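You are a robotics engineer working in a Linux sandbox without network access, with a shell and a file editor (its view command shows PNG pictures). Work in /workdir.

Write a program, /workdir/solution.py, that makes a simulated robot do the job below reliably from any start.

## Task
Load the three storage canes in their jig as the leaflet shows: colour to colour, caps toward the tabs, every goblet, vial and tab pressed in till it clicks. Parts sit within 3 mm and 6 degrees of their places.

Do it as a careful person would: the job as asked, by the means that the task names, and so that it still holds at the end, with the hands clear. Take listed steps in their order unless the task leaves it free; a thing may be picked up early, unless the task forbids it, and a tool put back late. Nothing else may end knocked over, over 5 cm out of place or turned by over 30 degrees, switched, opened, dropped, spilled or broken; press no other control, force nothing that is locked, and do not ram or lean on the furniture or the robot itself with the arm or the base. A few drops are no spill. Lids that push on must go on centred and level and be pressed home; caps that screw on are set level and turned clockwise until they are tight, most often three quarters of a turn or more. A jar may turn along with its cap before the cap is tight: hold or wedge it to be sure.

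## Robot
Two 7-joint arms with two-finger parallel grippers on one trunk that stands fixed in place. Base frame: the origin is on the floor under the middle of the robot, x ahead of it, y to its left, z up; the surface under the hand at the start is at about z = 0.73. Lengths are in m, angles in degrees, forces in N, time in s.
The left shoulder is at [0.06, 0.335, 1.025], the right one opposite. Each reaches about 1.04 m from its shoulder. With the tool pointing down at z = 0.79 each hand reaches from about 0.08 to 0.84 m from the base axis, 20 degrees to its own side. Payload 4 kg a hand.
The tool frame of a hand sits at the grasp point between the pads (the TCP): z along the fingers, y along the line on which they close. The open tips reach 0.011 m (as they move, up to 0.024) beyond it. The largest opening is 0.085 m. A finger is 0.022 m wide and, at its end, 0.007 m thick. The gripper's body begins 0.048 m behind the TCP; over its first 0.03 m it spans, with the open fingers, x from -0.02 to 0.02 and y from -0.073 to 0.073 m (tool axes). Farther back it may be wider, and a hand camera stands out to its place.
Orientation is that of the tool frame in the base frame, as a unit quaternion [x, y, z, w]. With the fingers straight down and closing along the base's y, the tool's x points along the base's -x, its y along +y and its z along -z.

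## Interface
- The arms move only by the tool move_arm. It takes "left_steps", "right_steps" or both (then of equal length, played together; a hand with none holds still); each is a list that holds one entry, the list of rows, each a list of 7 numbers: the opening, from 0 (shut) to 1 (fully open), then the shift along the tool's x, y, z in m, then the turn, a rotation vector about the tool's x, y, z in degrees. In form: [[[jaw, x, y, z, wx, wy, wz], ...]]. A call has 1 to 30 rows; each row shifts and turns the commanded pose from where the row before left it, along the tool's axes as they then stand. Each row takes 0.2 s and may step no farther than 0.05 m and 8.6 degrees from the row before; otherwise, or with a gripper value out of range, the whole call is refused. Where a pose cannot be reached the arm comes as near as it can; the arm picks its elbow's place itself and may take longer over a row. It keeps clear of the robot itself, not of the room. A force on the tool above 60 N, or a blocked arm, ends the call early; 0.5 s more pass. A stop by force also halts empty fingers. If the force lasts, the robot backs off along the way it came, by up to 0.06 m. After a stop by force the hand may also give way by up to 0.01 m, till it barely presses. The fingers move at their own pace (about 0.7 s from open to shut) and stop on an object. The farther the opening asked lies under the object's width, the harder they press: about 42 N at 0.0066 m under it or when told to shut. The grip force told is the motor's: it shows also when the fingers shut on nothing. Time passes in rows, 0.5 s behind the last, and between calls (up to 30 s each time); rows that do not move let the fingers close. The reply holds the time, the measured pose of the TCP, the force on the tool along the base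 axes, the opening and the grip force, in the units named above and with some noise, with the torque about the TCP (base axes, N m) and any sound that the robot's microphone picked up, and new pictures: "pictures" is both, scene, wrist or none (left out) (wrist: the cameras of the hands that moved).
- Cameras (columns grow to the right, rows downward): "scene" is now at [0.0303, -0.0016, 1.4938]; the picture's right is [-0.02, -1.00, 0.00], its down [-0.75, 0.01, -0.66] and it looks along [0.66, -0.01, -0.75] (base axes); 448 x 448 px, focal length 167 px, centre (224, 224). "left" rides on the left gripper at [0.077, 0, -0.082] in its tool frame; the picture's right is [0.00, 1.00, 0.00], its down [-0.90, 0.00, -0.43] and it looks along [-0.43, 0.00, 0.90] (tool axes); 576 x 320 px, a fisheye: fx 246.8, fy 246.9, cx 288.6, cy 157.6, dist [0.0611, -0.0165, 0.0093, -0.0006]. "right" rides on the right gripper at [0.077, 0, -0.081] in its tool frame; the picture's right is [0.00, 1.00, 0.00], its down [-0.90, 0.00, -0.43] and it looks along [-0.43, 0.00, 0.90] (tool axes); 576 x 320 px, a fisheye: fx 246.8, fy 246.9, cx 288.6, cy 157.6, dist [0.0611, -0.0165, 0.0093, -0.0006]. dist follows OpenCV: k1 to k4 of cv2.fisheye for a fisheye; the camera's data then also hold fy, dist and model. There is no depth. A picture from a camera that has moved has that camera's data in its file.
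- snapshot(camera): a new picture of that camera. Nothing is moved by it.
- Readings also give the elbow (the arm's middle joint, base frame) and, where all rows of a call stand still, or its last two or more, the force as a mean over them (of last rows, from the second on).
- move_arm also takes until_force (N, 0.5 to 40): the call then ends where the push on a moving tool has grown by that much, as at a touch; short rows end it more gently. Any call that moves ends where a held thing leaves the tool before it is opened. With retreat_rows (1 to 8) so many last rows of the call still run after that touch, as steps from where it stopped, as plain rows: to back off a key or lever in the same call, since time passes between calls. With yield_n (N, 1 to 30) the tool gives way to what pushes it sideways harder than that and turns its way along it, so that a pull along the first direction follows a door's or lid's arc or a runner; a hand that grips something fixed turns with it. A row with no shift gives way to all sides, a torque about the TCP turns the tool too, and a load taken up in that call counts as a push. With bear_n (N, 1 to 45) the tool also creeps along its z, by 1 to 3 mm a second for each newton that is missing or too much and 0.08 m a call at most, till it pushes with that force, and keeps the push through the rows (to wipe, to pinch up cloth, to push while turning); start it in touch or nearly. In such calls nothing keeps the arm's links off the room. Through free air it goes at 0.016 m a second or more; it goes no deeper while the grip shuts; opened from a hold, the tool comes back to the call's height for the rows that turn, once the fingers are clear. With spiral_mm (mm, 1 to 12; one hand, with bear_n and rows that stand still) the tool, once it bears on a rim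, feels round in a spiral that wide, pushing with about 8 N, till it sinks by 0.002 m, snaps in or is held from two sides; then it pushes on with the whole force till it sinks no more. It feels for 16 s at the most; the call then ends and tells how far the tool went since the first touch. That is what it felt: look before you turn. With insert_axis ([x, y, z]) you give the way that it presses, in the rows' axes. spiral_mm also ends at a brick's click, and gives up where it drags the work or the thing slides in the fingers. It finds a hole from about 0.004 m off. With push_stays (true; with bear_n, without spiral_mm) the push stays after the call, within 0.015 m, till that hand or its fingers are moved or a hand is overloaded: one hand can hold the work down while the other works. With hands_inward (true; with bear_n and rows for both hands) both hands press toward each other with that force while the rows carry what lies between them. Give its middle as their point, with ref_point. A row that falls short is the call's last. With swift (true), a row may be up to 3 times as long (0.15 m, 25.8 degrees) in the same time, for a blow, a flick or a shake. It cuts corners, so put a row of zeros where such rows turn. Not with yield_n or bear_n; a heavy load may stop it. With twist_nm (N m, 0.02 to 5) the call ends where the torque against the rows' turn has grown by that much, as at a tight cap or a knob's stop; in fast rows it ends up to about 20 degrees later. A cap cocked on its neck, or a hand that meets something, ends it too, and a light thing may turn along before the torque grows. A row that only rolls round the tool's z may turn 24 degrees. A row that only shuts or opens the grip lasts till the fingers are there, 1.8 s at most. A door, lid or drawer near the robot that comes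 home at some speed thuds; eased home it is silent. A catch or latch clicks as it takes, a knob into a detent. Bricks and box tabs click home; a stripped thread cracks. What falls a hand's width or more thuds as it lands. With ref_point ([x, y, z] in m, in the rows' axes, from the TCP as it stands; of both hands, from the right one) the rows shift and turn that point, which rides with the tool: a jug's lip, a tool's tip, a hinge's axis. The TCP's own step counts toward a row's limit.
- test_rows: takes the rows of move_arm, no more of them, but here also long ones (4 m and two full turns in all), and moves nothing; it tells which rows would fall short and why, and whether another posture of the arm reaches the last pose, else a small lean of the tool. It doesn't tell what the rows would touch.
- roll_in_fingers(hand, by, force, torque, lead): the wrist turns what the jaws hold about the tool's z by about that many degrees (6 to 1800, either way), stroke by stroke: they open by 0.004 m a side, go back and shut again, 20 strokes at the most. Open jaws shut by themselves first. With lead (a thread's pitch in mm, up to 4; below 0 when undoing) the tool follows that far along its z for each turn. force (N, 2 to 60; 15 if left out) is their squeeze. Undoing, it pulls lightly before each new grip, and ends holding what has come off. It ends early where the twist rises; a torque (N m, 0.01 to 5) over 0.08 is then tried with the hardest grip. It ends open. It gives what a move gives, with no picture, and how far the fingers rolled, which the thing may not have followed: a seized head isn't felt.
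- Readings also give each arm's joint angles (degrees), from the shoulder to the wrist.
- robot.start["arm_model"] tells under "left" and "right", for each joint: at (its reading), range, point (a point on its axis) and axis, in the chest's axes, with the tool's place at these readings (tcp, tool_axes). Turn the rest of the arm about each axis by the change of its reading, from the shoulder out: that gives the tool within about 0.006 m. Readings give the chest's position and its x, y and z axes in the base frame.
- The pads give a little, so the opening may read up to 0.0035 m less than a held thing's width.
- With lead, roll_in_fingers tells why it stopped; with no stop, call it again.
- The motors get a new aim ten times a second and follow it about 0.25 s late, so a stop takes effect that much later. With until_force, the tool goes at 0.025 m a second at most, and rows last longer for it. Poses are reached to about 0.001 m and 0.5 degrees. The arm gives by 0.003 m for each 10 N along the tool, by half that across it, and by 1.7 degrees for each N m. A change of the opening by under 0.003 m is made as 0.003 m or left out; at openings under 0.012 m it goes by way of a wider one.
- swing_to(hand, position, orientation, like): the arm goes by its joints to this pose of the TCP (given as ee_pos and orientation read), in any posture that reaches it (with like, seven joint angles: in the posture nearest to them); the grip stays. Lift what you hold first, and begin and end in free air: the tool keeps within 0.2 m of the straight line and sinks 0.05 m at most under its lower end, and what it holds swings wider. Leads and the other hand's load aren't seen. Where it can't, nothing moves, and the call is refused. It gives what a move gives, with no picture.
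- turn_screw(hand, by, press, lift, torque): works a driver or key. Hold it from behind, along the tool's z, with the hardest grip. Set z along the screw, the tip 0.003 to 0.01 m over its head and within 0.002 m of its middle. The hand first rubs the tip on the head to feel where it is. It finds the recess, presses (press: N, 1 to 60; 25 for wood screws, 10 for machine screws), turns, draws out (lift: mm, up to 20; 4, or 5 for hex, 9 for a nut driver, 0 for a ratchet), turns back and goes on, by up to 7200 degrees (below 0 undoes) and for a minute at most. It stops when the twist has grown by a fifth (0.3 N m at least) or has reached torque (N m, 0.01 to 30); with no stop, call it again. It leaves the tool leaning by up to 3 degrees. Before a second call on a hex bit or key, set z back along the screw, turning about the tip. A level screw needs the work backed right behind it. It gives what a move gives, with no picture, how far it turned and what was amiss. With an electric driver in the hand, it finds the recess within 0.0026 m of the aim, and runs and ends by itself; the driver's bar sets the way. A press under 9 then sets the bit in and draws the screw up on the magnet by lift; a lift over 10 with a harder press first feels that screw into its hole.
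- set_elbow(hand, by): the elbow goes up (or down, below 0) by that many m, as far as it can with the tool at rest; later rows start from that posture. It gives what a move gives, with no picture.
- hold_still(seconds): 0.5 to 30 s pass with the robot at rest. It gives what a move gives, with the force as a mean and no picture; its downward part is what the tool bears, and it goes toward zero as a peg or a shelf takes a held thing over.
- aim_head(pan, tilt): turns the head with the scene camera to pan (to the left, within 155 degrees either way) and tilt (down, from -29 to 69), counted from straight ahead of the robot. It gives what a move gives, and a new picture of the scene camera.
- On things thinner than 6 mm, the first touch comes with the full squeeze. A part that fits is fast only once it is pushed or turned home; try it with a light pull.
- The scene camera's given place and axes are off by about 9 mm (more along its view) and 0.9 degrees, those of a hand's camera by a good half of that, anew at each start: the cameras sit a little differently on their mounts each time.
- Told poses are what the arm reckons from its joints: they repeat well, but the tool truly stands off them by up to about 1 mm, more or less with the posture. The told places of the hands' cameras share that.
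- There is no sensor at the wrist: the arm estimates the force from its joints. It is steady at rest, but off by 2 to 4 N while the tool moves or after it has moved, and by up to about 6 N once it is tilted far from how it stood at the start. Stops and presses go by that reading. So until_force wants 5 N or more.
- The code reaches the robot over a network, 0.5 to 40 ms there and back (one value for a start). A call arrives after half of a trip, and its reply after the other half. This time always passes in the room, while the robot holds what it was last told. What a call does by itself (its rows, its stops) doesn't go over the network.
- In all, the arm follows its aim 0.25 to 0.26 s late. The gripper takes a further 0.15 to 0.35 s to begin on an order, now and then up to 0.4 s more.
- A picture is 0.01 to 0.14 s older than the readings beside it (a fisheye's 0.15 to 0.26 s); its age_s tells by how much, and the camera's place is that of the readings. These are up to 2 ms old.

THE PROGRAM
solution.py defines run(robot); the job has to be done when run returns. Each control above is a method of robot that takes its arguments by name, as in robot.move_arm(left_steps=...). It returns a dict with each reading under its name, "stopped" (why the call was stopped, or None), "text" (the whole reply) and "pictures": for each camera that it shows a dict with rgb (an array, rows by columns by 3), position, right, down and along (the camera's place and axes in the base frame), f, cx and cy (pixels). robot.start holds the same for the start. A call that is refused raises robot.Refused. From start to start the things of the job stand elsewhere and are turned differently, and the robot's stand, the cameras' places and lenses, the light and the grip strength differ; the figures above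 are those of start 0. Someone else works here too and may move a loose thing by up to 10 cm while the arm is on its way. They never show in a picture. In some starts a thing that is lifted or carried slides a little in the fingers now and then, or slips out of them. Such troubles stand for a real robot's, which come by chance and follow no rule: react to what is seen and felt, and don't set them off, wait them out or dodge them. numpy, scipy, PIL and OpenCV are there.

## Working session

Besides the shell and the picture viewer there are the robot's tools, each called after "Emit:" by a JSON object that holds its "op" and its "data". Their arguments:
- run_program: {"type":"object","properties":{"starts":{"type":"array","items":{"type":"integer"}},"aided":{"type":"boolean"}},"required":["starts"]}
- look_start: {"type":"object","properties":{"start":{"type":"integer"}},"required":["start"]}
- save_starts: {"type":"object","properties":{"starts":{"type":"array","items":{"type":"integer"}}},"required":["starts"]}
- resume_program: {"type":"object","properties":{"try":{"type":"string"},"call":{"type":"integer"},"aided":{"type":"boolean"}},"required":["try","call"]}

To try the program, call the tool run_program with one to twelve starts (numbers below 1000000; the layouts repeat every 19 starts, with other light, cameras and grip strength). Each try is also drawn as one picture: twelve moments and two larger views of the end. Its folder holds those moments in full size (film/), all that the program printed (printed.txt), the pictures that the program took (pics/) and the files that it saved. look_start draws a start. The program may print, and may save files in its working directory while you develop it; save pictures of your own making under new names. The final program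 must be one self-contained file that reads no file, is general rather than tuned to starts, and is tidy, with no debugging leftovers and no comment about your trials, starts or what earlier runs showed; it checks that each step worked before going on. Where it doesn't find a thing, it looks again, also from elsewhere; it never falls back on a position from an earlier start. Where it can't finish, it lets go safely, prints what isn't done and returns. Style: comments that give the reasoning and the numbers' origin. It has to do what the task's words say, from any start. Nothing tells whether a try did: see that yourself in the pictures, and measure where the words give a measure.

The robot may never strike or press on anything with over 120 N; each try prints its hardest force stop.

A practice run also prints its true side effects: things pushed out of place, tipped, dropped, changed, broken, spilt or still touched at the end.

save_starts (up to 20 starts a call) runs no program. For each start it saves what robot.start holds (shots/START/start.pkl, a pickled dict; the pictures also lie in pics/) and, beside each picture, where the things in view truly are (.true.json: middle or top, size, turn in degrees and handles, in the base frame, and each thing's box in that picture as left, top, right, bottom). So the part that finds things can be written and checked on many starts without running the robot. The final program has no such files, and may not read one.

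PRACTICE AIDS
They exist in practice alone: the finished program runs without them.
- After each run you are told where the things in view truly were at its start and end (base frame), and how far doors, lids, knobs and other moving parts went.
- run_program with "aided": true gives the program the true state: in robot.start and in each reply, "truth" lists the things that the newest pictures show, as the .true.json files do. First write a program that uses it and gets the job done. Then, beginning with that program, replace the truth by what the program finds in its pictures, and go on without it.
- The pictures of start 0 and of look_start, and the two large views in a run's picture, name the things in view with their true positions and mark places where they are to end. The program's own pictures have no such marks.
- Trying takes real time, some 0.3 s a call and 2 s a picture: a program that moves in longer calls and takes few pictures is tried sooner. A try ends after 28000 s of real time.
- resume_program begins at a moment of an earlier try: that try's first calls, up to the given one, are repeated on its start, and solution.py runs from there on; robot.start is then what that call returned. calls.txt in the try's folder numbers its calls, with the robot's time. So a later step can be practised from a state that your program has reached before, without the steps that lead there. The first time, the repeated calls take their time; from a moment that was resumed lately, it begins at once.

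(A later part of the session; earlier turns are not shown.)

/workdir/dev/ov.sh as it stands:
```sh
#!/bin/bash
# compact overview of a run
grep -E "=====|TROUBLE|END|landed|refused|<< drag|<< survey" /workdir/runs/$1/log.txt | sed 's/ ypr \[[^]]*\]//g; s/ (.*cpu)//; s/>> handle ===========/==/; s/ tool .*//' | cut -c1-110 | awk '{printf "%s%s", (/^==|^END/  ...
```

Emit:
{"op": "run_program", "data": {"starts": [100,101,102,103,104,105,106,107,108,109,110,111]}}

```text
start 100: the program ran to its end; ended at 1596 s after 1128 calls; force stops 0; side effects: none; picture: runs/022_start100/film.png
truly, at the start (base frame, m): red storage cane middle [0.812, -0.333, 0.743], turned -92.0 degrees; blue storage cane middle [0.73, -0.15, 0.748], turned -90.0 degrees; green storage cane middle [0.77, -0.15, 0.748], turned -90.0 degrees; red straw goblet middle [0.579, -0.437, 0.738], turned 122.0 degrees; red practice vial middle [0.467, 0.17, 0.736], turned 113.0 degrees; red practice vial middle [0.797, 0.17, 0.736], turned -52.0 degrees; red practice vial middle [0.698, 0.209, 0.738], turned 95.0 degrees; red cane tab middle [0.483, -0.507, 0.736], turned 135.0 degrees; blue straw goblet middle [0.503, -0.206, 0.741], turned -139.0 degrees; blue practice vial middle [0.442, -0.068, 0.736], turned -129.0 degrees; blue practice vial middle [0.805, 0.256, 0.736], turned 123.0 degrees; blue practice vial middle [0.501, -0.131, 0.736], turned -46.0 degrees; blue cane tab middle [0.694, -0.534, 0.736], turned 54.0 degrees; green straw goblet middle [0.712, -0.126, 0.736], turned 86.0 degrees; green practice vial middle [0.706, 0.082, 0.74], turned -99.0 degrees; green practice vial middle [0.535, 0.02, 0.744], turned -72.0 degrees
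truly, at the end (base frame, m): red storage cane middle [0.561, -0.151, 0.754], turned -90.0 degrees; blue storage cane middle [0.607, -0.151, 0.754], turned -90.0 degrees; green storage cane middle [0.653, -0.151, 0.754], turned -90.0 degrees; red straw goblet middle [0.561, -0.063, 0.756], turned -90.0 degrees; red practice vial middle [0.561, -0.193, 0.756], turned -90.0 degrees; red practice vial middle [0.561, -0.245, 0.756], turned -90.0 degrees; red practice vial middle [0.561, -0.141, 0.756], turned -90.0 degrees; red cane tab middle [0.561, -0.282, 0.759], turned 90.0 degrees; blue straw goblet middle [0.607, -0.063, 0.756], turned -90.0 degrees; blue practice vial middle [0.607, -0.193, 0.756], turned -91.0 degrees; blue practice vial middle [0.607, -0.141, 0.756], turned -90.0 degrees; blue practice vial middle [0.607, -0.245, 0.756], turned -90.0 degrees; blue cane tab middle [0.607, -0.282, 0.759], turned 90.0 degrees; green straw goblet middle [0.653, -0.063, 0.756], turned -89.0 degrees; green practice vial middle [0.653, -0.141, 0.756], turned -90.0 degrees; green practice vial middle [0.653, -0.245, 0.756], turned -91.0 degrees

start 101: the program ran to its end; ended at 1396 s after 995 calls; force stops 0; side effects: none; picture: runs/022_start101/film.png
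truly, at the start (base frame, m): red storage cane middle [0.81, -0.05, 0.748], turned -90.0 degrees; blue storage cane middle [0.73, -0.05, 0.748], turned -90.0 degrees; green storage cane middle [0.77, -0.05, 0.748], turned -90.0 degrees; red straw goblet middle [0.589, -0.419, 0.736], turned -149.0 degrees; red practice vial middle [0.519, -0.045, 0.742], turned -4.0 degrees; red practice vial middle [0.469, 0.167, 0.736], turned -24.0 degrees; red practice vial middle [0.806, 0.194, 0.736], turned -112.0 degrees; red cane tab middle [0.762, -0.231, 0.736], turned 54.0 degrees; blue straw goblet middle [0.411, -0.33, 0.736], turned 30.0 degrees; blue practice vial middle [0.742, 0.369, 0.736], turned 11.0 degrees; blue practice vial middle [0.513, 0.075, 0.741], turned 23.0 degrees; blue practice vial middle [0.704, 0.266, 0.74], turned 75.0 degrees; blue cane tab middle [0.703, -0.252, 0.736], turned 134.0 degrees; green straw goblet middle [0.531, -0.252, 0.741], turned -118.0 degrees; green practice vial middle [0.81, 0.306, 0.736], turned -146.0 degrees; green practice vial middle [0.465, -0.147, 0.736], turned 177.0 degrees
truly, at the end (base frame, m): red storage cane middle [0.561, -0.051, 0.754], turned -90.0 degrees; blue storage cane middle [0.607, -0.051, 0.754], turned -90.0 degrees; green storage cane middle [0.653, -0.051, 0.754], turned -90.0 degrees; red straw goblet middle [0.561, 0.037, 0.756], turned -90.0 degrees; red practice vial middle [0.561, -0.145, 0.756], turned -90.0 degrees; red practice vial middle [0.561, -0.093, 0.756], turned -90.0 degrees; red practice vial middle [0.561, -0.041, 0.756], turned -90.0 degrees; red cane tab middle [0.561, -0.182, 0.759], turned 90.0 degrees; blue straw goblet middle [0.607, 0.037, 0.756], turned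 -90.0 degrees; blue practice vial middle [0.607, -0.041, 0.756], turned -90.0 degrees; blue practice vial middle [0.607, -0.145, 0.756], turned -90.0 degrees; blue practice vial middle [0.607, -0.093, 0.756], turned -90.0 degrees; blue cane tab middle [0.607, -0.182, 0.759], turned 90.0 degrees; green straw goblet middle [0.653, 0.037, 0.756], turned -90.0 degrees; green practice vial middle [0.653, -0.041, 0.756], turned -90.0 degrees; green practice vial middle [0.653, -0.145, 0.756], turned -90.0 degrees

start 102: the program ran to its end; ended at 1367 s after 973 calls; force stops 0; side effects: none; picture: runs/022_start102/film.png
truly, at the start (base frame, m): red storage cane middle [0.76, -0.1, 0.748], turned -90.0 degrees; blue storage cane middle [0.68, -0.1, 0.748], turned -90.0 degrees; green storage cane middle [0.72, -0.1, 0.748], turned -90.0 degrees; red straw goblet middle [0.394, -0.321, 0.736], turned 100.0 degrees; red practice vial middle [0.616, 0.201, 0.747], turned -167.0 degrees; red practice vial middle [0.638, 0.084, 0.738], turned 141.0 degrees; red practice vial middle [0.61, 0.268, 0.736], turned -144.0 degrees; red cane tab middle [0.649, -0.391, 0.736], turned -148.0 degrees; blue straw goblet middle [0.46, -0.074, 0.742], turned -147.0 degrees; blue practice vial middle [0.42, 0.015, 0.736], turned -72.0 degrees; blue practice vial middle [0.749, 0.095, 0.736], turned 4.0 degrees; blue practice vial middle [0.653, -0.167, 0.736], turned -77.0 degrees; blue cane tab middle [0.708, -0.402, 0.736], turned -59.0 degrees; green straw goblet middle [0.412, -0.169, 0.736], turned -112.0 degrees; green practice vial middle [0.4, 0.212, 0.736], turned -170.0 degrees; green practice vial middle [0.531, -0.068, 0.744], turned 86.0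 degrees
truly, at the end (base frame, m): red storage cane middle [0.511, -0.101, 0.754], turned -90.0 degrees; blue storage cane middle [0.557, -0.1, 0.754], turned -90.0 degrees; green storage cane middle [0.603, -0.101, 0.754], turned -90.0 degrees; red straw goblet middle [0.511, -0.013, 0.756], turned -90.0 degrees; red practice vial middle [0.511, -0.143, 0.756], turned -90.0 degrees; red practice vial middle [0.511, -0.195, 0.756], turned -90.0 degrees; red practice vial middle [0.511, -0.091, 0.756], turned -90.0 degrees; red cane tab middle [0.511, -0.232, 0.759], turned 90.0 degrees; blue straw goblet middle [0.557, -0.012, 0.756], turned -90.0 degrees; blue practice vial middle [0.557, -0.142, 0.756], turned -90.0 degrees; blue practice vial middle [0.557, -0.09, 0.756], turned -90.0 degrees; blue practice vial middle [0.557, -0.194, 0.756], turned -90.0 degrees; blue cane tab middle [0.557, -0.231, 0.759], turned 90.0 degrees; green straw goblet middle [0.603, -0.013, 0.756], turned -90.0 degrees; green practice vial middle [0.603, -0.091, 0.756], turned -90.0 degrees; green practice vial middle [0.603, -0.195, 0.756], turned -90.0 degrees

start 103: the program ran to its end; ended at 1848 s after 1178 calls; force stops 0; side effects: none; picture: runs/022_start103/film.png
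truly, at the start (base frame, m): red storage cane middle [0.81, -0.05, 0.748], turned -90.0 degrees; blue storage cane middle [0.73, -0.05, 0.748], turned -90.0 degrees; green storage cane middle [0.77, -0.05, 0.748], turned -90.0 degrees; red straw goblet middle [0.452, 0.009, 0.736], turned -114.0 degrees; red practice vial middle [0.673, 0.134, 0.736], turned -25.0 degrees; red practice vial middle [0.413, 0.17, 0.736], turned -75.0 degrees; red practice vial middle [0.51, 0.107, 0.736], turned 62.0 degrees; red cane tab middle [0.751, -0.299, 0.736], turned 66.0 degrees; blue straw goblet middle [0.639, -0.43, 0.736], turned 108.0 degrees; blue practice vial middle [0.746, 0.236, 0.74], turned 179.0 degrees; blue practice vial middle [0.387, 0.237, 0.736], turned -32.0 degrees; blue practice vial middle [0.872, 0.194, 0.736], turned -10.0 degrees; blue cane tab middle [0.699, -0.351, 0.736], turned 145.0 degrees; green straw goblet middle [0.43, -0.266, 0.736], turned -123.0 degrees; green practice vial middle [0.791, 0.293, 0.736], turned 161.0 degrees; green practice vial middle [0.7, 0.018, 0.741], turned -40.0 degrees
truly, at the end (base frame, m): red storage cane middle [0.561, -0.051, 0.754], turned -90.0 degrees; blue storage cane middle [0.607, -0.051, 0.754], turned -90.0 degrees; green storage cane middle [0.653, -0.049, 0.754], turned -90.0 degrees; red straw goblet middle [0.561, 0.037, 0.756], turned -89.0 degrees; red practice vial middle [0.561, -0.093, 0.756], turned -90.0 degrees; red practice vial middle [0.561, -0.041, 0.756], turned -90.0 degrees; red practice vial middle [0.561, -0.145, 0.756], turned -90.0 degrees; red cane tab middle [0.561, -0.182, 0.759], turned 90.0 degrees; blue straw goblet middle [0.607, 0.037, 0.756], turned -90.0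 degrees; blue practice vial middle [0.607, -0.093, 0.756], turned -90.0 degrees; blue practice vial middle [0.607, -0.041, 0.756], turned -89.0 degrees; blue practice vial middle [0.607, -0.145, 0.756], turned -90.0 degrees; blue cane tab middle [0.607, -0.182, 0.759], turned -90.0 degrees; green straw goblet middle [0.653, 0.039, 0.756], turned -90.0 degrees; green practice vial middle [0.653, -0.039, 0.756], turned -90.0 degrees; green practice vial middle [0.653, -0.143, 0.756], turned -90.0 degrees

start 104: the program ran to its end; ended at 1394 s after 1008 calls; force stops 0; side effects: none; picture: runs/022_start104/film.png
truly, at the start (base frame, m): red storage cane middle [0.804, -0.063, 0.748], turned -88.0 degrees; blue storage cane middle [0.724, -0.066, 0.748], turned -88.0 degrees; green storage cane middle [0.764, -0.065, 0.748], turned -88.0 degrees; red straw goblet middle [0.778, -0.293, 0.736], turned -177.0 degrees; red practice vial middle [0.45, 0.204, 0.736], turned 78.0 degrees; red practice vial middle [0.755, 0.171, 0.739], turned -172.0 degrees; red practice vial middle [0.544, 0.141, 0.736], turned -15.0 degrees; red cane tab middle [0.494, -0.09, 0.736], turned -132.0 degrees; blue straw goblet middle [0.704, -0.4, 0.736], turned 106.0 degrees; blue practice vial middle [0.853, 0.299, 0.736], turned -127.0 degrees; blue practice vial middle [0.798, 0.347, 0.736], turned 5.0 degrees; blue practice vial middle [0.388, 0.21, 0.736], turned 63.0 degrees; blue cane tab middle [0.411, -0.253, 0.736], turned 117.0 degrees; green straw goblet middle [0.779, -0.378, 0.736], turned 110.0 degrees; green practice vial middle [0.366, -0.002, 0.736], turned -41.0 degrees; green practice vial middle [0.536, 0.032, 0.744], turned 114.0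 degrees
truly, at the end (base frame, m): red storage cane middle [0.561, -0.051, 0.754], turned -90.0 degrees; blue storage cane middle [0.607, -0.051, 0.754], turned -90.0 degrees; green storage cane middle [0.653, -0.049, 0.754], turned -90.0 degrees; red straw goblet middle [0.561, 0.037, 0.756], turned -90.0 degrees; red practice vial middle [0.561, -0.041, 0.756], turned -90.0 degrees; red practice vial middle [0.561, -0.093, 0.756], turned -90.0 degrees; red practice vial middle [0.561, -0.145, 0.756], turned -90.0 degrees; red cane tab middle [0.561, -0.182, 0.759], turned 90.0 degrees; blue straw goblet middle [0.607, 0.037, 0.756], turned -90.0 degrees; blue practice vial middle [0.607, -0.145, 0.756], turned -91.0 degrees; blue practice vial middle [0.608, -0.041, 0.757], turned -90.0 degrees; blue practice vial middle [0.607, -0.093, 0.756], turned -90.0 degrees; blue cane tab middle [0.607, -0.182, 0.759], turned 90.0 degrees; green straw goblet middle [0.653, 0.039, 0.756], turned -90.0 degrees; green practice vial middle [0.653, -0.039, 0.756], turned -90.0 degrees; green practice vial middle [0.653, -0.091, 0.756], turned -90.0 degrees

start 105: the program ran to its end; ended at 1504 s after 1045 calls; force stops 0; side effects: none; picture: runs/022_start105/film.png
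truly, at the start (base frame, m): red storage cane middle [0.746, -0.043, 0.748], turned -91.0 degrees; blue storage cane middle [0.651, -0.059, 0.748], turned -98.0 degrees; green storage cane middle [0.706, -0.042, 0.748], turned -91.0 degrees; red straw goblet middle [0.324, -0.241, 0.736], turned -68.0 degrees; red practice vial middle [0.715, 0.227, 0.738], turned -163.0 degrees; red practice vial middle [0.531, -0.177, 0.744], turned 88.0 degrees; red practice vial middle [0.5, 0.225, 0.74], turned -27.0 degrees; red cane tab middle [0.451, -0.207, 0.736], turned 150.0 degrees; blue straw goblet middle [0.613, -0.42, 0.736], turned -3.0 degrees; blue practice vial middle [0.391, -0.028, 0.736], turned -62.0 degrees; blue practice vial middle [0.393, 0.208, 0.736], turned -86.0 degrees; blue practice vial middle [0.359, -0.079, 0.736], turned -12.0 degrees; blue cane tab middle [0.705, -0.4, 0.736], turned 159.0 degrees; green straw goblet middle [0.786, -0.348, 0.736], turned -168.0 degrees; green practice vial middle [0.546, 0.329, 0.736], turned 31.0 degrees; green practice vial middle [0.774, 0.315, 0.736], turned 9.0 degrees
truly, at the end (base frame, m): red storage cane middle [0.511, -0.05, 0.754], turned -90.0 degrees; blue storage cane middle [0.557, -0.051, 0.754], turned -90.0 degrees; green storage cane middle [0.603, -0.051, 0.754], turned -90.0 degrees; red straw goblet middle [0.511, 0.038, 0.756], turned -90.0 degrees; red practice vial middle [0.511, -0.04, 0.756], turned -90.0 degrees; red practice vial middle [0.511, -0.092, 0.756], turned -90.0 degrees; red practice vial middle [0.511, -0.144, 0.756], turned -90.0 degrees; red cane tab middle [0.511, -0.181, 0.759], turned 90.0 degrees; blue straw goblet middle [0.557, 0.037, 0.756], turned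 -90.0 degrees; blue practice vial middle [0.557, -0.093, 0.756], turned -90.0 degrees; blue practice vial middle [0.557, -0.041, 0.756], turned -90.0 degrees; blue practice vial middle [0.557, -0.145, 0.756], turned -90.0 degrees; blue cane tab middle [0.557, -0.182, 0.759], turned 90.0 degrees; green straw goblet middle [0.603, 0.037, 0.756], turned -90.0 degrees; green practice vial middle [0.603, -0.145, 0.756], turned -90.0 degrees; green practice vial middle [0.603, -0.041, 0.756], turned -90.0 degrees

start 106: the program ran to its end; ended at 1456 s after 1026 calls; force stops 0; side effects: none; picture: runs/022_start106/film.png
truly, at the start (base frame, m): red storage cane middle [0.744, -0.083, 0.748], turned -91.0 degrees; blue storage cane middle [0.664, -0.081, 0.748], turned -91.0 degrees; green storage cane middle [0.704, -0.082, 0.748], turned -91.0 degrees; red straw goblet middle [0.458, -0.158, 0.741], turned 53.0 degrees; red practice vial middle [0.333, 0.119, 0.736], turned -34.0 degrees; red practice vial middle [0.349, 0.05, 0.736], turned 126.0 degrees; red practice vial middle [0.539, 0.113, 0.74], turned 173.0 degrees; red cane tab middle [0.733, -0.259, 0.736], turned -171.0 degrees; blue straw goblet middle [0.392, -0.046, 0.736], turned -16.0 degrees; blue practice vial middle [0.763, 0.166, 0.736], turned 156.0 degrees; blue practice vial middle [0.824, 0.177, 0.736], turned -95.0 degrees; blue practice vial middle [0.711, 0.115, 0.738], turned 163.0 degrees; blue cane tab middle [0.584, -0.464, 0.736], turned 105.0 degrees; green straw goblet middle [0.36, -0.381, 0.736], turned 109.0 degrees; green practice vial middle [0.455, 0.064, 0.736], turned 24.0 degrees; green practice vial middle [0.555, 0.167, 0.74], turned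 5.0 degrees
truly, at the end (base frame, m): red storage cane middle [0.511, -0.101, 0.754], turned -90.0 degrees; blue storage cane middle [0.557, -0.101, 0.754], turned -90.0 degrees; green storage cane middle [0.603, -0.1, 0.754], turned -90.0 degrees; red straw goblet middle [0.511, -0.013, 0.756], turned -90.0 degrees; red practice vial middle [0.511, -0.091, 0.756], turned -90.0 degrees; red practice vial middle [0.511, -0.195, 0.756], turned -90.0 degrees; red practice vial middle [0.511, -0.143, 0.756], turned -90.0 degrees; red cane tab middle [0.511, -0.232, 0.759], turned 90.0 degrees; blue straw goblet middle [0.557, -0.013, 0.756], turned -90.0 degrees; blue practice vial middle [0.557, -0.091, 0.756], turned -90.0 degrees; blue practice vial middle [0.557, -0.195, 0.756], turned -90.0 degrees; blue practice vial middle [0.557, -0.143, 0.756], turned -90.0 degrees; blue cane tab middle [0.557, -0.232, 0.759], turned 90.0 degrees; green straw goblet middle [0.603, -0.012, 0.756], turned -90.0 degrees; green practice vial middle [0.603, -0.142, 0.756], turned -90.0 degrees; green practice vial middle [0.603, -0.194, 0.756], turned -90.0 degrees

start 107: the program ran to its end; ended at 1606 s after 1115 calls; force stops 0; side effects: none; picture: runs/022_start107/film.png
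truly, at the start (base frame, m): red storage cane middle [0.646, -0.209, 0.736], turned -89.0 degrees; blue storage cane middle [0.68, -0.05, 0.748], turned -90.0 degrees; green storage cane middle [0.73, -0.105, 0.748], turned 82.0 degrees; red straw goblet middle [0.493, -0.013, 0.744], turned 90.0 degrees; red practice vial middle [0.667, 0.239, 0.736], turned -178.0 degrees; red practice vial middle [0.54, 0.135, 0.74], turned 25.0 degrees; red practice vial middle [0.435, 0.045, 0.736], turned -56.0 degrees; red cane tab middle [0.759, -0.444, 0.736], turned 166.0 degrees; blue straw goblet middle [0.293, -0.222, 0.736], turned 47.0 degrees; blue practice vial middle [0.72, 0.148, 0.736], turned 64.0 degrees; blue practice vial middle [0.377, -0.046, 0.736], turned 36.0 degrees; blue practice vial middle [0.767, 0.263, 0.736], turned 2.0 degrees; blue cane tab middle [0.636, -0.421, 0.736], turned 70.0 degrees; green straw goblet middle [0.407, -0.151, 0.736], turned -129.0 degrees; green practice vial middle [0.535, -0.041, 0.744], turned 95.0 degrees; green practice vial middle [0.588, 0.056, 0.744], turned 95.0 degrees
truly, at the end (base frame, m): red storage cane middle [0.511, -0.05, 0.754], turned -90.0 degrees; blue storage cane middle [0.557, -0.051, 0.754], turned -90.0 degrees; green storage cane middle [0.603, -0.049, 0.754], turned -90.0 degrees; red straw goblet middle [0.511, 0.038, 0.756], turned -90.0 degrees; red practice vial middle [0.511, -0.04, 0.756], turned -90.0 degrees; red practice vial middle [0.511, -0.144, 0.756], turned -90.0 degrees; red practice vial middle [0.511, -0.092, 0.756], turned -90.0 degrees; red cane tab middle [0.511, -0.181, 0.759], turned 90.0 degrees; blue straw goblet middle [0.557, 0.037, 0.756], turned -90.0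 degrees; blue practice vial middle [0.557, -0.093, 0.756], turned -90.0 degrees; blue practice vial middle [0.557, -0.145, 0.756], turned -90.0 degrees; blue practice vial middle [0.557, -0.041, 0.756], turned -90.0 degrees; blue cane tab middle [0.557, -0.182, 0.759], turned 90.0 degrees; green straw goblet middle [0.603, 0.039, 0.756], turned -90.0 degrees; green practice vial middle [0.603, -0.091, 0.756], turned -90.0 degrees; green practice vial middle [0.603, -0.143, 0.756], turned -90.0 degrees

start 108: the program ran to its end; ended at 1425 s after 998 calls; force stops 0; side effects: none; picture: runs/022_start108/film.png
truly, at the start (base frame, m): red storage cane middle [0.799, -0.103, 0.748], turned -92.0 degrees; blue storage cane middle [0.719, -0.099, 0.748], turned -92.0 degrees; green storage cane middle [0.759, -0.101, 0.748], turned -92.0 degrees; red straw goblet middle [0.745, -0.308, 0.736], turned 54.0 degrees; red practice vial middle [0.682, 0.081, 0.743], turned 73.0 degrees; red practice vial middle [0.444, 0.023, 0.736], turned 42.0 degrees; red practice vial middle [0.608, 0.092, 0.736], turned 178.0 degrees; red cane tab middle [0.514, -0.235, 0.736], turned 114.0 degrees; blue straw goblet middle [0.444, -0.082, 0.736], turned -29.0 degrees; blue practice vial middle [0.434, 0.088, 0.736], turned -141.0 degrees; blue practice vial middle [0.781, 0.086, 0.736], turned -13.0 degrees; blue practice vial middle [0.799, 0.237, 0.736], turned -90.0 degrees; blue cane tab middle [0.456, -0.214, 0.736], turned 22.0 degrees; green straw goblet middle [0.546, -0.442, 0.738], turned -55.0 degrees; green practice vial middle [0.791, 0.167, 0.736], turned 66.0 degrees; green practice vial middle [0.538, 0.033, 0.744], turned 79.0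 degrees
truly, at the end (base frame, m): red storage cane middle [0.561, -0.101, 0.754], turned -90.0 degrees; blue storage cane middle [0.607, -0.101, 0.754], turned -90.0 degrees; green storage cane middle [0.653, -0.101, 0.754], turned -90.0 degrees; red straw goblet middle [0.561, -0.013, 0.756], turned -90.0 degrees; red practice vial middle [0.561, -0.195, 0.756], turned -90.0 degrees; red practice vial middle [0.561, -0.143, 0.756], turned -90.0 degrees; red practice vial middle [0.561, -0.091, 0.756], turned -90.0 degrees; red cane tab middle [0.561, -0.232, 0.759], turned 90.0 degrees; blue straw goblet middle [0.607, -0.013, 0.756], turned -90.0 degrees; blue practice vial middle [0.607, -0.143, 0.756], turned -90.0 degrees; blue practice vial middle [0.607, -0.195, 0.756], turned -90.0 degrees; blue practice vial middle [0.607, -0.091, 0.756], turned -90.0 degrees; blue cane tab middle [0.607, -0.232, 0.759], turned 90.0 degrees; green straw goblet middle [0.653, -0.013, 0.756], turned -90.0 degrees; green practice vial middle [0.653, -0.091, 0.756], turned -90.0 degrees; green practice vial middle [0.653, -0.195, 0.756], turned -90.0 degrees

start 109: the program ran to its end; ended at 1538 s after 1072 calls; force stops 0; side effects: none; picture: runs/022_start109/film.png
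truly, at the start (base frame, m): red storage cane middle [0.81, -0.05, 0.748], turned -90.0 degrees; blue storage cane middle [0.73, -0.05, 0.748], turned -90.0 degrees; green storage cane middle [0.469, 0.008, 0.741], turned 122.0 degrees; red straw goblet middle [0.46, -0.205, 0.736], turned 119.0 degrees; red practice vial middle [0.675, 0.226, 0.74], turned 13.0 degrees; red practice vial middle [0.89, 0.221, 0.736], turned -88.0 degrees; red practice vial middle [0.758, 0.191, 0.736], turned 84.0 degrees; red cane tab middle [0.642, -0.414, 0.736], turned -53.0 degrees; blue straw goblet middle [0.497, -0.395, 0.736], turned -68.0 degrees; blue practice vial middle [0.456, 0.181, 0.736], turned 27.0 degrees; blue practice vial middle [0.809, 0.221, 0.736], turned 85.0 degrees; blue practice vial middle [0.593, 0.052, 0.744], turned 89.0 degrees; blue cane tab middle [0.692, -0.233, 0.736], turned 109.0 degrees; green straw goblet middle [0.734, -0.413, 0.736], turned 131.0 degrees; green practice vial middle [0.629, -0.036, 0.744], turned 85.0 degrees; green practice vial middle [0.435, 0.253, 0.736], turned 47.0 degrees
truly, at the end (base frame, m): red storage cane middle [0.561, -0.049, 0.754], turned -90.0 degrees; blue storage cane middle [0.607, -0.051, 0.754], turned -90.0 degrees; green storage cane middle [0.653, -0.051, 0.754], turned -90.0 degrees; red straw goblet middle [0.561, 0.039, 0.756], turned -90.0 degrees; red practice vial middle [0.561, -0.039, 0.756], turned -90.0 degrees; red practice vial middle [0.561, -0.091, 0.756], turned -90.0 degrees; red practice vial middle [0.561, -0.143, 0.756], turned -90.0 degrees; red cane tab middle [0.561, -0.18, 0.759], turned 90.0 degrees; blue straw goblet middle [0.607, 0.037, 0.756], turned -90.0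 degrees; blue practice vial middle [0.607, -0.093, 0.756], turned -90.0 degrees; blue practice vial middle [0.607, -0.041, 0.756], turned -89.0 degrees; blue practice vial middle [0.607, -0.145, 0.756], turned -90.0 degrees; blue cane tab middle [0.607, -0.182, 0.759], turned 89.0 degrees; green straw goblet middle [0.653, 0.037, 0.756], turned -90.0 degrees; green practice vial middle [0.653, -0.145, 0.756], turned -90.0 degrees; green practice vial middle [0.653, -0.093, 0.756], turned -90.0 degrees

start 110: the program ran to its end; ended at 1563 s after 1097 calls; force stops 0; side effects: none; picture: runs/022_start110/film.png
truly, at the start (base frame, m): red storage cane middle [0.635, -0.091, 0.744], turned -89.0 degrees; blue storage cane middle [0.78, -0.1, 0.748], turned -90.0 degrees; green storage cane middle [0.82, -0.1, 0.748], turned -90.0 degrees; red straw goblet middle [0.781, -0.373, 0.736], turned 152.0 degrees; red practice vial middle [0.776, 0.309, 0.736], turned 100.0 degrees; red practice vial middle [0.877, 0.172, 0.736], turned -44.0 degrees; red practice vial middle [0.682, 0.171, 0.74], turned -32.0 degrees; red cane tab middle [0.621, -0.463, 0.736], turned -104.0 degrees; blue straw goblet middle [0.54, -0.264, 0.741], turned -5.0 degrees; blue practice vial middle [0.484, 0.166, 0.736], turned -117.0 degrees; blue practice vial middle [0.648, 0.272, 0.736], turned 8.0 degrees; blue practice vial middle [0.68, 0.015, 0.744], turned -119.0 degrees; blue cane tab middle [0.527, -0.213, 0.736], turned 69.0 degrees; green straw goblet middle [0.494, -0.139, 0.736], turned 131.0 degrees; green practice vial middle [0.432, 0.213, 0.736], turned -56.0 degrees; green practice vial middle [0.734, 0.005, 0.744], turned -32.0 degrees
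truly, at the end (base frame, m): red storage cane middle [0.611, -0.099, 0.754], turned -90.0 degrees; blue storage cane middle [0.657, -0.101, 0.754], turned -90.0 degrees; green storage cane middle [0.703, -0.099, 0.754], turned -90.0 degrees; red straw goblet middle [0.611, -0.011, 0.756], turned -90.0 degrees; red practice vial middle [0.611, -0.089, 0.756], turned -90.0 degrees; red practice vial middle [0.611, -0.141, 0.756], turned -90.0 degrees; red practice vial middle [0.611, -0.193, 0.756], turned -90.0 degrees; red cane tab middle [0.611, -0.23, 0.759], turned 90.0 degrees; blue straw goblet middle [0.657, -0.013, 0.756], turned -90.0 degrees; blue practice vial middle [0.657, -0.091, 0.756], turned -90.0 degrees; blue practice vial middle [0.657, -0.143, 0.756], turned -90.0 degrees; blue practice vial middle [0.657, -0.195, 0.756], turned -90.0 degrees; blue cane tab middle [0.657, -0.232, 0.759], turned 90.0 degrees; green straw goblet middle [0.703, -0.011, 0.756], turned -90.0 degrees; green practice vial middle [0.703, -0.089, 0.756], turned -90.0 degrees; green practice vial middle [0.703, -0.193, 0.756], turned -90.0 degrees

start 111: the program ran to its end; ended at 1452 s after 1026 calls; force stops 0; side effects: none; picture: runs/022_start111/film.png
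truly, at the start (base frame, m): red storage cane middle [0.76, -0.05, 0.748], turned -90.0 degrees; blue storage cane middle [0.68, -0.05, 0.748], turned -90.0 degrees; green storage cane middle [0.72, -0.05, 0.748], turned -90.0 degrees; red straw goblet middle [0.829, -0.314, 0.736], turned -150.0 degrees; red practice vial middle [0.533, 0.034, 0.744], turned -78.0 degrees; red practice vial middle [0.453, -0.115, 0.736], turned 127.0 degrees; red practice vial middle [0.362, 0.08, 0.736], turned -76.0 degrees; red cane tab middle [0.661, -0.263, 0.736], turned 30.0 degrees; blue straw goblet middle [0.437, -0.195, 0.74], turned 24.0 degrees; blue practice vial middle [0.422, 0.064, 0.736], turned 18.0 degrees; blue practice vial middle [0.423, 0.273, 0.736], turned 129.0 degrees; blue practice vial middle [0.822, 0.229, 0.736], turned 60.0 degrees; blue cane tab middle [0.759, -0.305, 0.736], turned 175.0 degrees; green straw goblet middle [0.38, -0.105, 0.736], turned -4.0 degrees; green practice vial middle [0.379, 0.001, 0.736], turned 55.0 degrees; green practice vial middle [0.81, 0.314, 0.736], turned 123.0 degrees
truly, at the end (base frame, m): red storage cane middle [0.511, -0.051, 0.754], turned -90.0 degrees; blue storage cane middle [0.557, -0.051, 0.754], turned -90.0 degrees; green storage cane middle [0.603, -0.049, 0.754], turned -90.0 degrees; red straw goblet middle [0.511, 0.037, 0.756], turned -90.0 degrees; red practice vial middle [0.511, -0.093, 0.756], turned -90.0 degrees; red practice vial middle [0.511, -0.145, 0.756], turned -90.0 degrees; red practice vial middle [0.511, -0.041, 0.756], turned -90.0 degrees; red cane tab middle [0.511, -0.182, 0.759], turned 90.0 degrees; blue straw goblet middle [0.557, 0.037, 0.756], turned -90.0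 degrees; blue practice vial middle [0.557, -0.093, 0.756], turned -90.0 degrees; blue practice vial middle [0.557, -0.041, 0.756], turned -90.0 degrees; blue practice vial middle [0.557, -0.145, 0.756], turned -90.0 degrees; blue cane tab middle [0.557, -0.182, 0.759], turned 90.0 degrees; green straw goblet middle [0.603, 0.039, 0.756], turned -90.0 degrees; green practice vial middle [0.603, -0.091, 0.756], turned -90.0 degrees; green practice vial middle [0.603, -0.039, 0.756], turned -90.0 degrees
```

```bash
cd /workdir && md5sum solution.py dev/final_a.py && ls runs/022_start100 runs/022_start100/film && for d in runs/022_start1*; do echo "$d printed: $(wc -c < $d/printed.txt)"; done; head -20 runs/022_start100/calls.txt | cut -c1-250; grep -c -i snap runs/022_start100/calls.txt; cat dev/tr.sh
```

```text
f29072a8ad32acda1b32a563694001f6  solution.py
f29072a8ad32acda1b32a563694001f6  dev/final_a.py
runs/022_start100:
calls.txt
film
film.png
pics
printed.txt
solution.py

runs/022_start100/film:
00_0s.png
01_46s.png
02_83s.png
03_171s.png
04_246s.png
05_378s.png
06_531s.png
07_772s.png
08_907s.png
09_1117s.png
10_1307s.png
11_1596s.png
runs/022_start100 printed: 0
runs/022_start101 printed: 0
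runs/022_start102 printed: 0
runs/022_start103 printed: 0
runs/022_start104 printed: 0
runs/022_start105 printed: 0
runs/022_start106 printed: 0
runs/022_start107 printed: 0
runs/022_start108 printed: 0
runs/022_start109 printed: 0
runs/022_start110 printed: 0
runs/022_start111 printed: 0
1 6.2 s swing_to
2 9.4 s swing_to
3 10.1 s move_arm
4 10.1 s snapshot
5 11.7 s swing_to
6 12.4 s move_arm
7 12.4 s snapshot
8 18.4 s swing_to
9 19.1 s move_arm
10 19.1 s snapshot
11 24.3 s swing_to
12 25.0 s move_arm
13 25.0 s snapshot
14 26.6 s swing_to
15 27.3 s move_arm
16 27.3 s snapshot
17 29.9 s swing_to
18 30.6 s move_arm
19 30.6 s snapshot
20 32.5 s swing_to
194
#!/bin/bash
# only the handlings with trouble, and the end
for r in "$@"; do echo "##### $r: $(cat /workdir/runs/$r/printed.txt | head -5)  snaps: $(grep -c 'heard.*snap' /workdir/runs/$r/log.txt) handlings: $(grep -c '====' /workdir/runs/$r/log.txt)"; /workdir/dev/ov.sh $r 330 | grep -E "TROUBLE|refused|END|landed.*landed"; done
```

View /workdir/runs/022_start103/film.png

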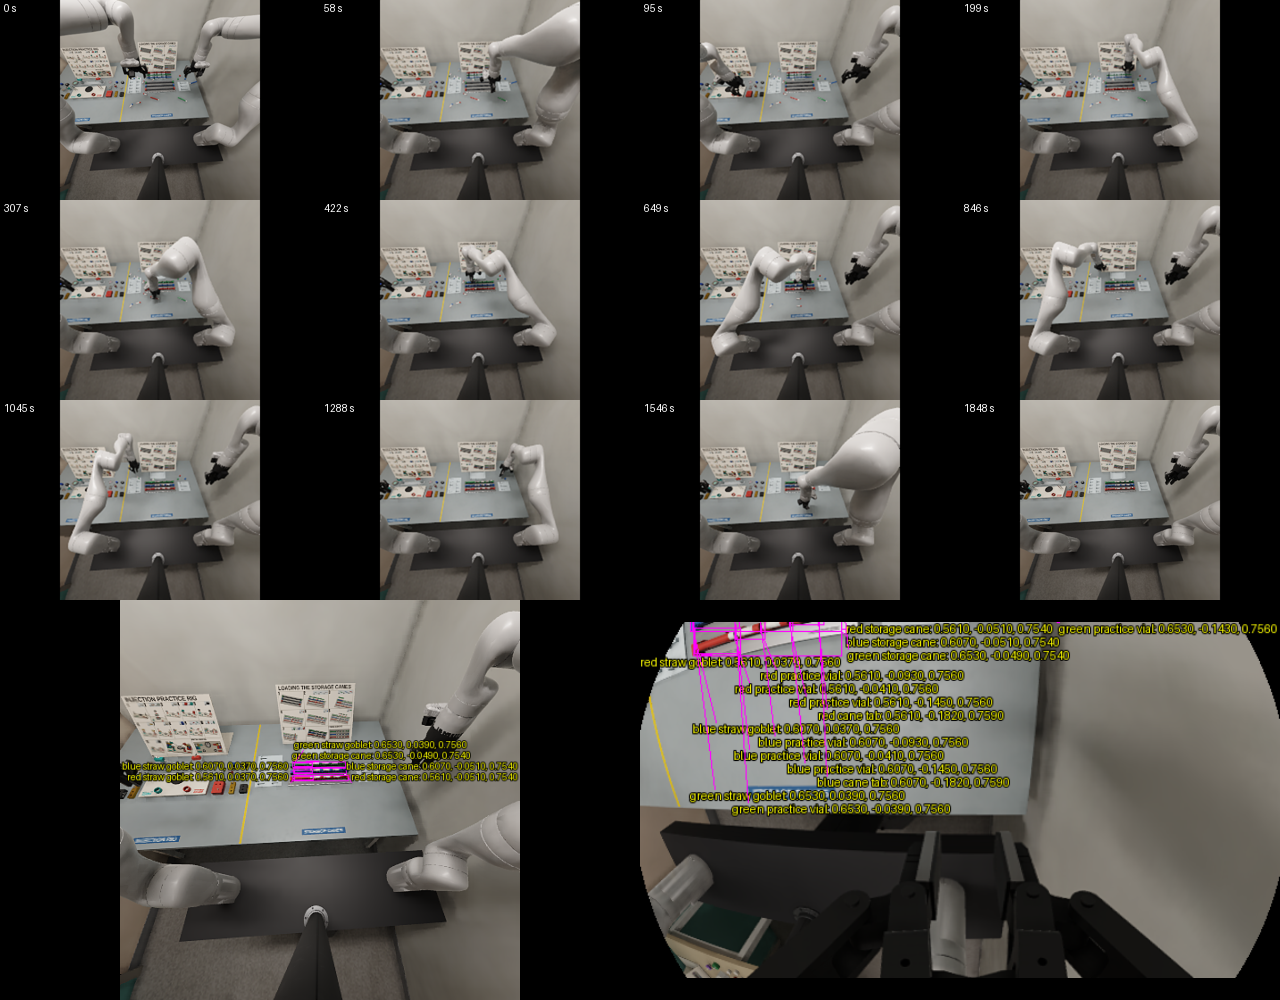

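```bash
cd /workdir && ls runs/022_start100/pics | tail -16; grep -v -E '^[0-9]+ [0-9.]+ s (move_arm|swing_to|snapshot)$' runs/022_start1*/calls.txt | cut -c1-200 | head -60
python3 - <<'E'
import glob,cv2,numpy as np
tiles=[]
for d in sorted(glob.glob('runs/022_start1*')):
    ps=sorted(glob.glob(d+'/pics/*.png'),key=lambda p:int(p.split('/')[-1].split('_')[0]))
    row=[]
    for p in (ps[-6],ps[-4],ps[-2]):
        im=cv2.imread(p)[0:230,60:516].copy()
        cv2.putText(im,d[-3:]+' '+p.split('/')[-1],(4,14),0,0.45,(0,255,255),1)
        row.append(im)
    tiles.append(np.hstack(row))
for k in range(3):
    cv2.imwrite(f'dev/end022_{k}.png',np.vstack(tiles[4*k:4*k+4]))
E
```

```text
951_right.json
951_right.png
957_right.json
957_right.png
966_right.json
966_right.png
969_right.json
969_right.png
987_right.json
987_right.png
990_right.json
990_right.png
993_right.json
993_right.png
999_right.json
999_right.png
```

View /workdir/dev/end022_0.png

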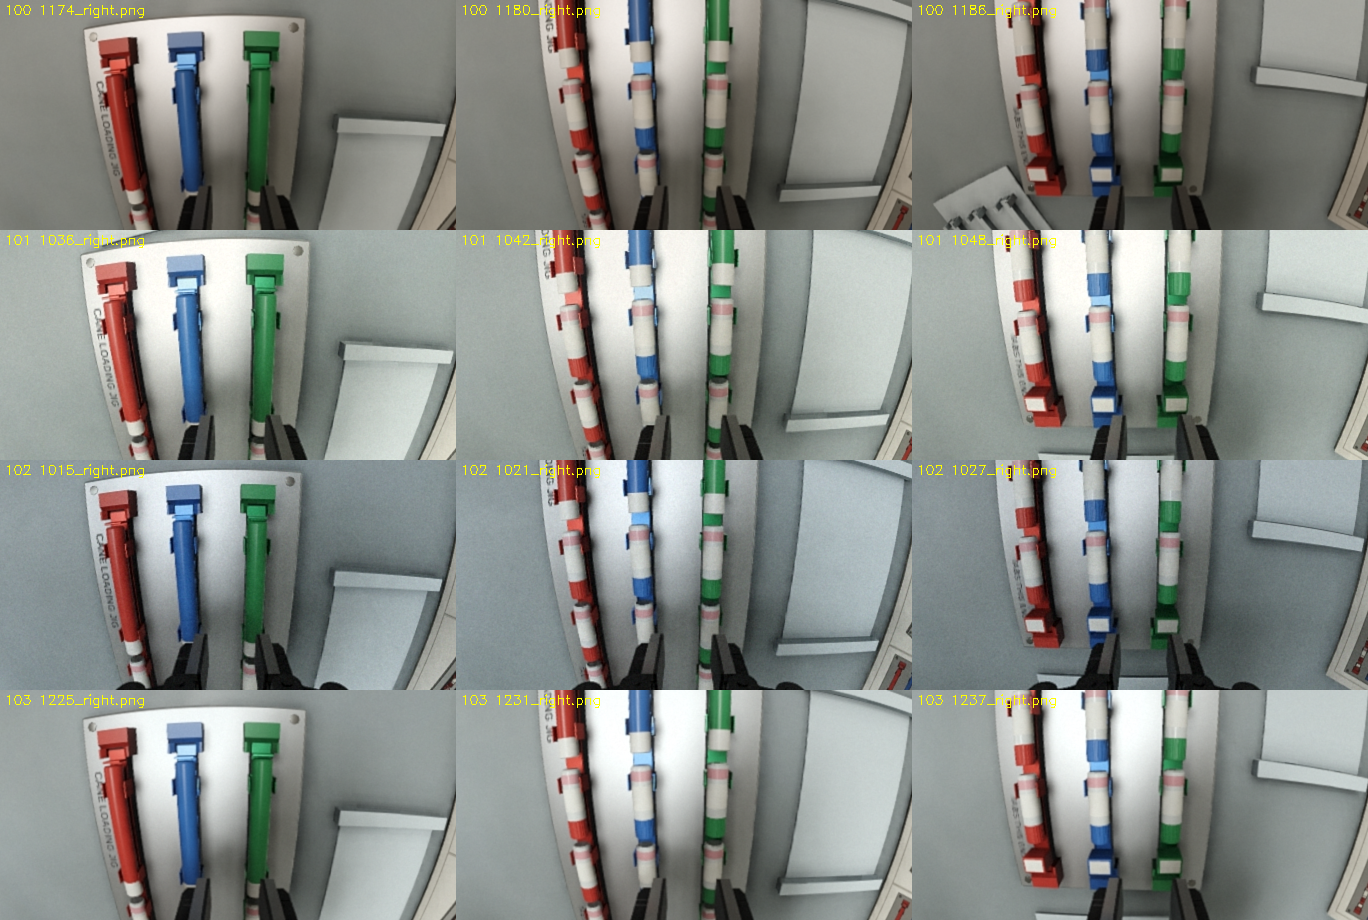

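View /workdir/dev/end022_1.png

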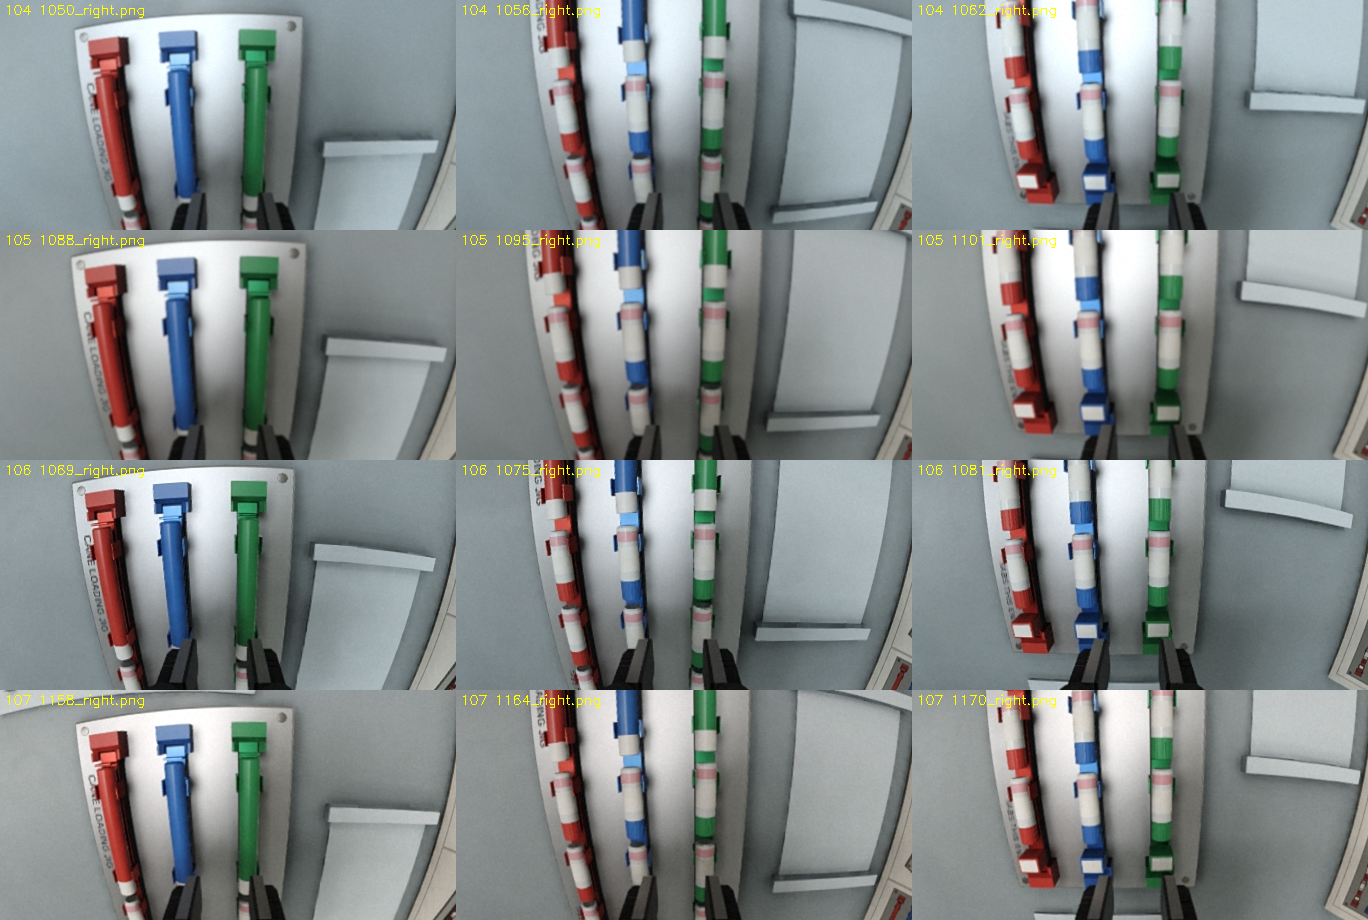

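View /workdir/dev/end022_2.png

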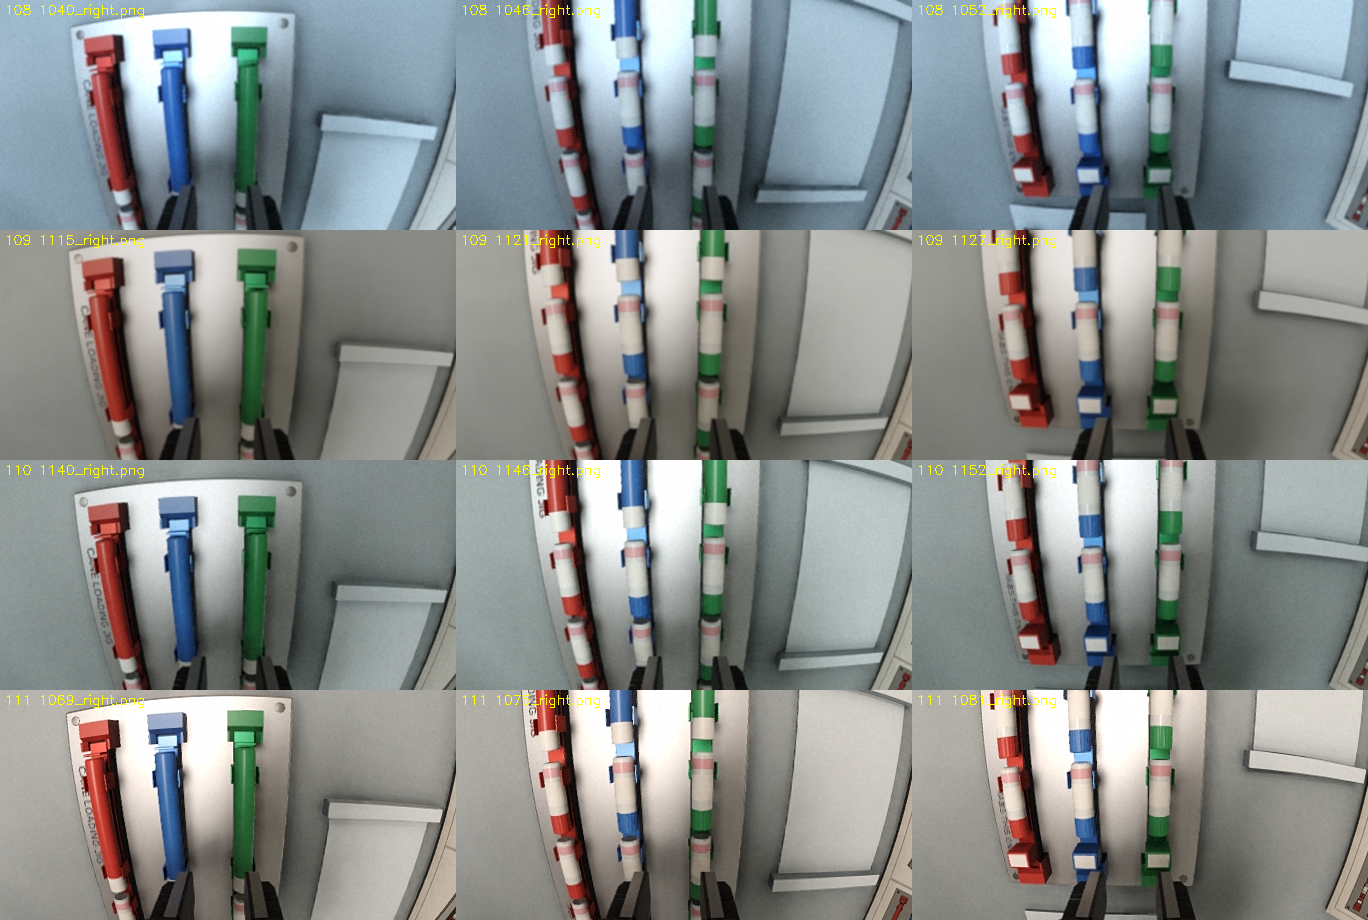

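```bash
cd /workdir && cat runs/022_start100/pics/999_right.json; echo; cat dev/mk.sh; cat dev/ov.sh; awk '{print $4}' runs/022_start1*/calls.txt | sort | uniq -c
```

```text
{"position": [0.5238, -0.5453, 0.8765], "right": [-0.6932, -0.7208, 0.0014], "down": [-0.6862, 0.6606, 0.3044], "along": [-0.2203, 0.2101, -0.9526], "f": 246.8, "cx": 288.6, "cy": 157.6, "fy": 246.9, "dist": [0.0611, -0.0165, 0.0093, -0.0006], "model": "fisheye", "age_s": 0.221}
#!/bin/bash
# usage: mk.sh 'python statements' [extra files]  -> solution.py with development hooks
cd /workdir; st="$1"; shift; cat dev/src/*.py dev/hooks.py dev/trace.py "$@" > solution.py; echo "$st" >> solution.py; python3 -m pyflakes solution.py 2>/dev/null | grep -v "imported but\|redefinition\|never used" ; python3 -c "compile(open('/workdir/solution.py').read(),'s','exec')"
#!/bin/bash
# compact overview of a run
grep -E "=====|TROUBLE|END|landed|refused|<< drag|<< survey" /workdir/runs/$1/log.txt | sed 's/ ypr \[[^]]*\]//g; s/ (.*cpu)//; s/>> handle ===========/==/; s/ tool .*//' | cut -c1-110 | awk '{printf "%s%s", (/^==|^END/ ? "\n" : " | "), $0}' | sed 's/  */ /g; s/\[-*0\. -*0\. 0\. *\] //g' | cut -c1-${2:-260}; echo
   8170 move_arm
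   2218 snapshot
   2269 swing_to
```

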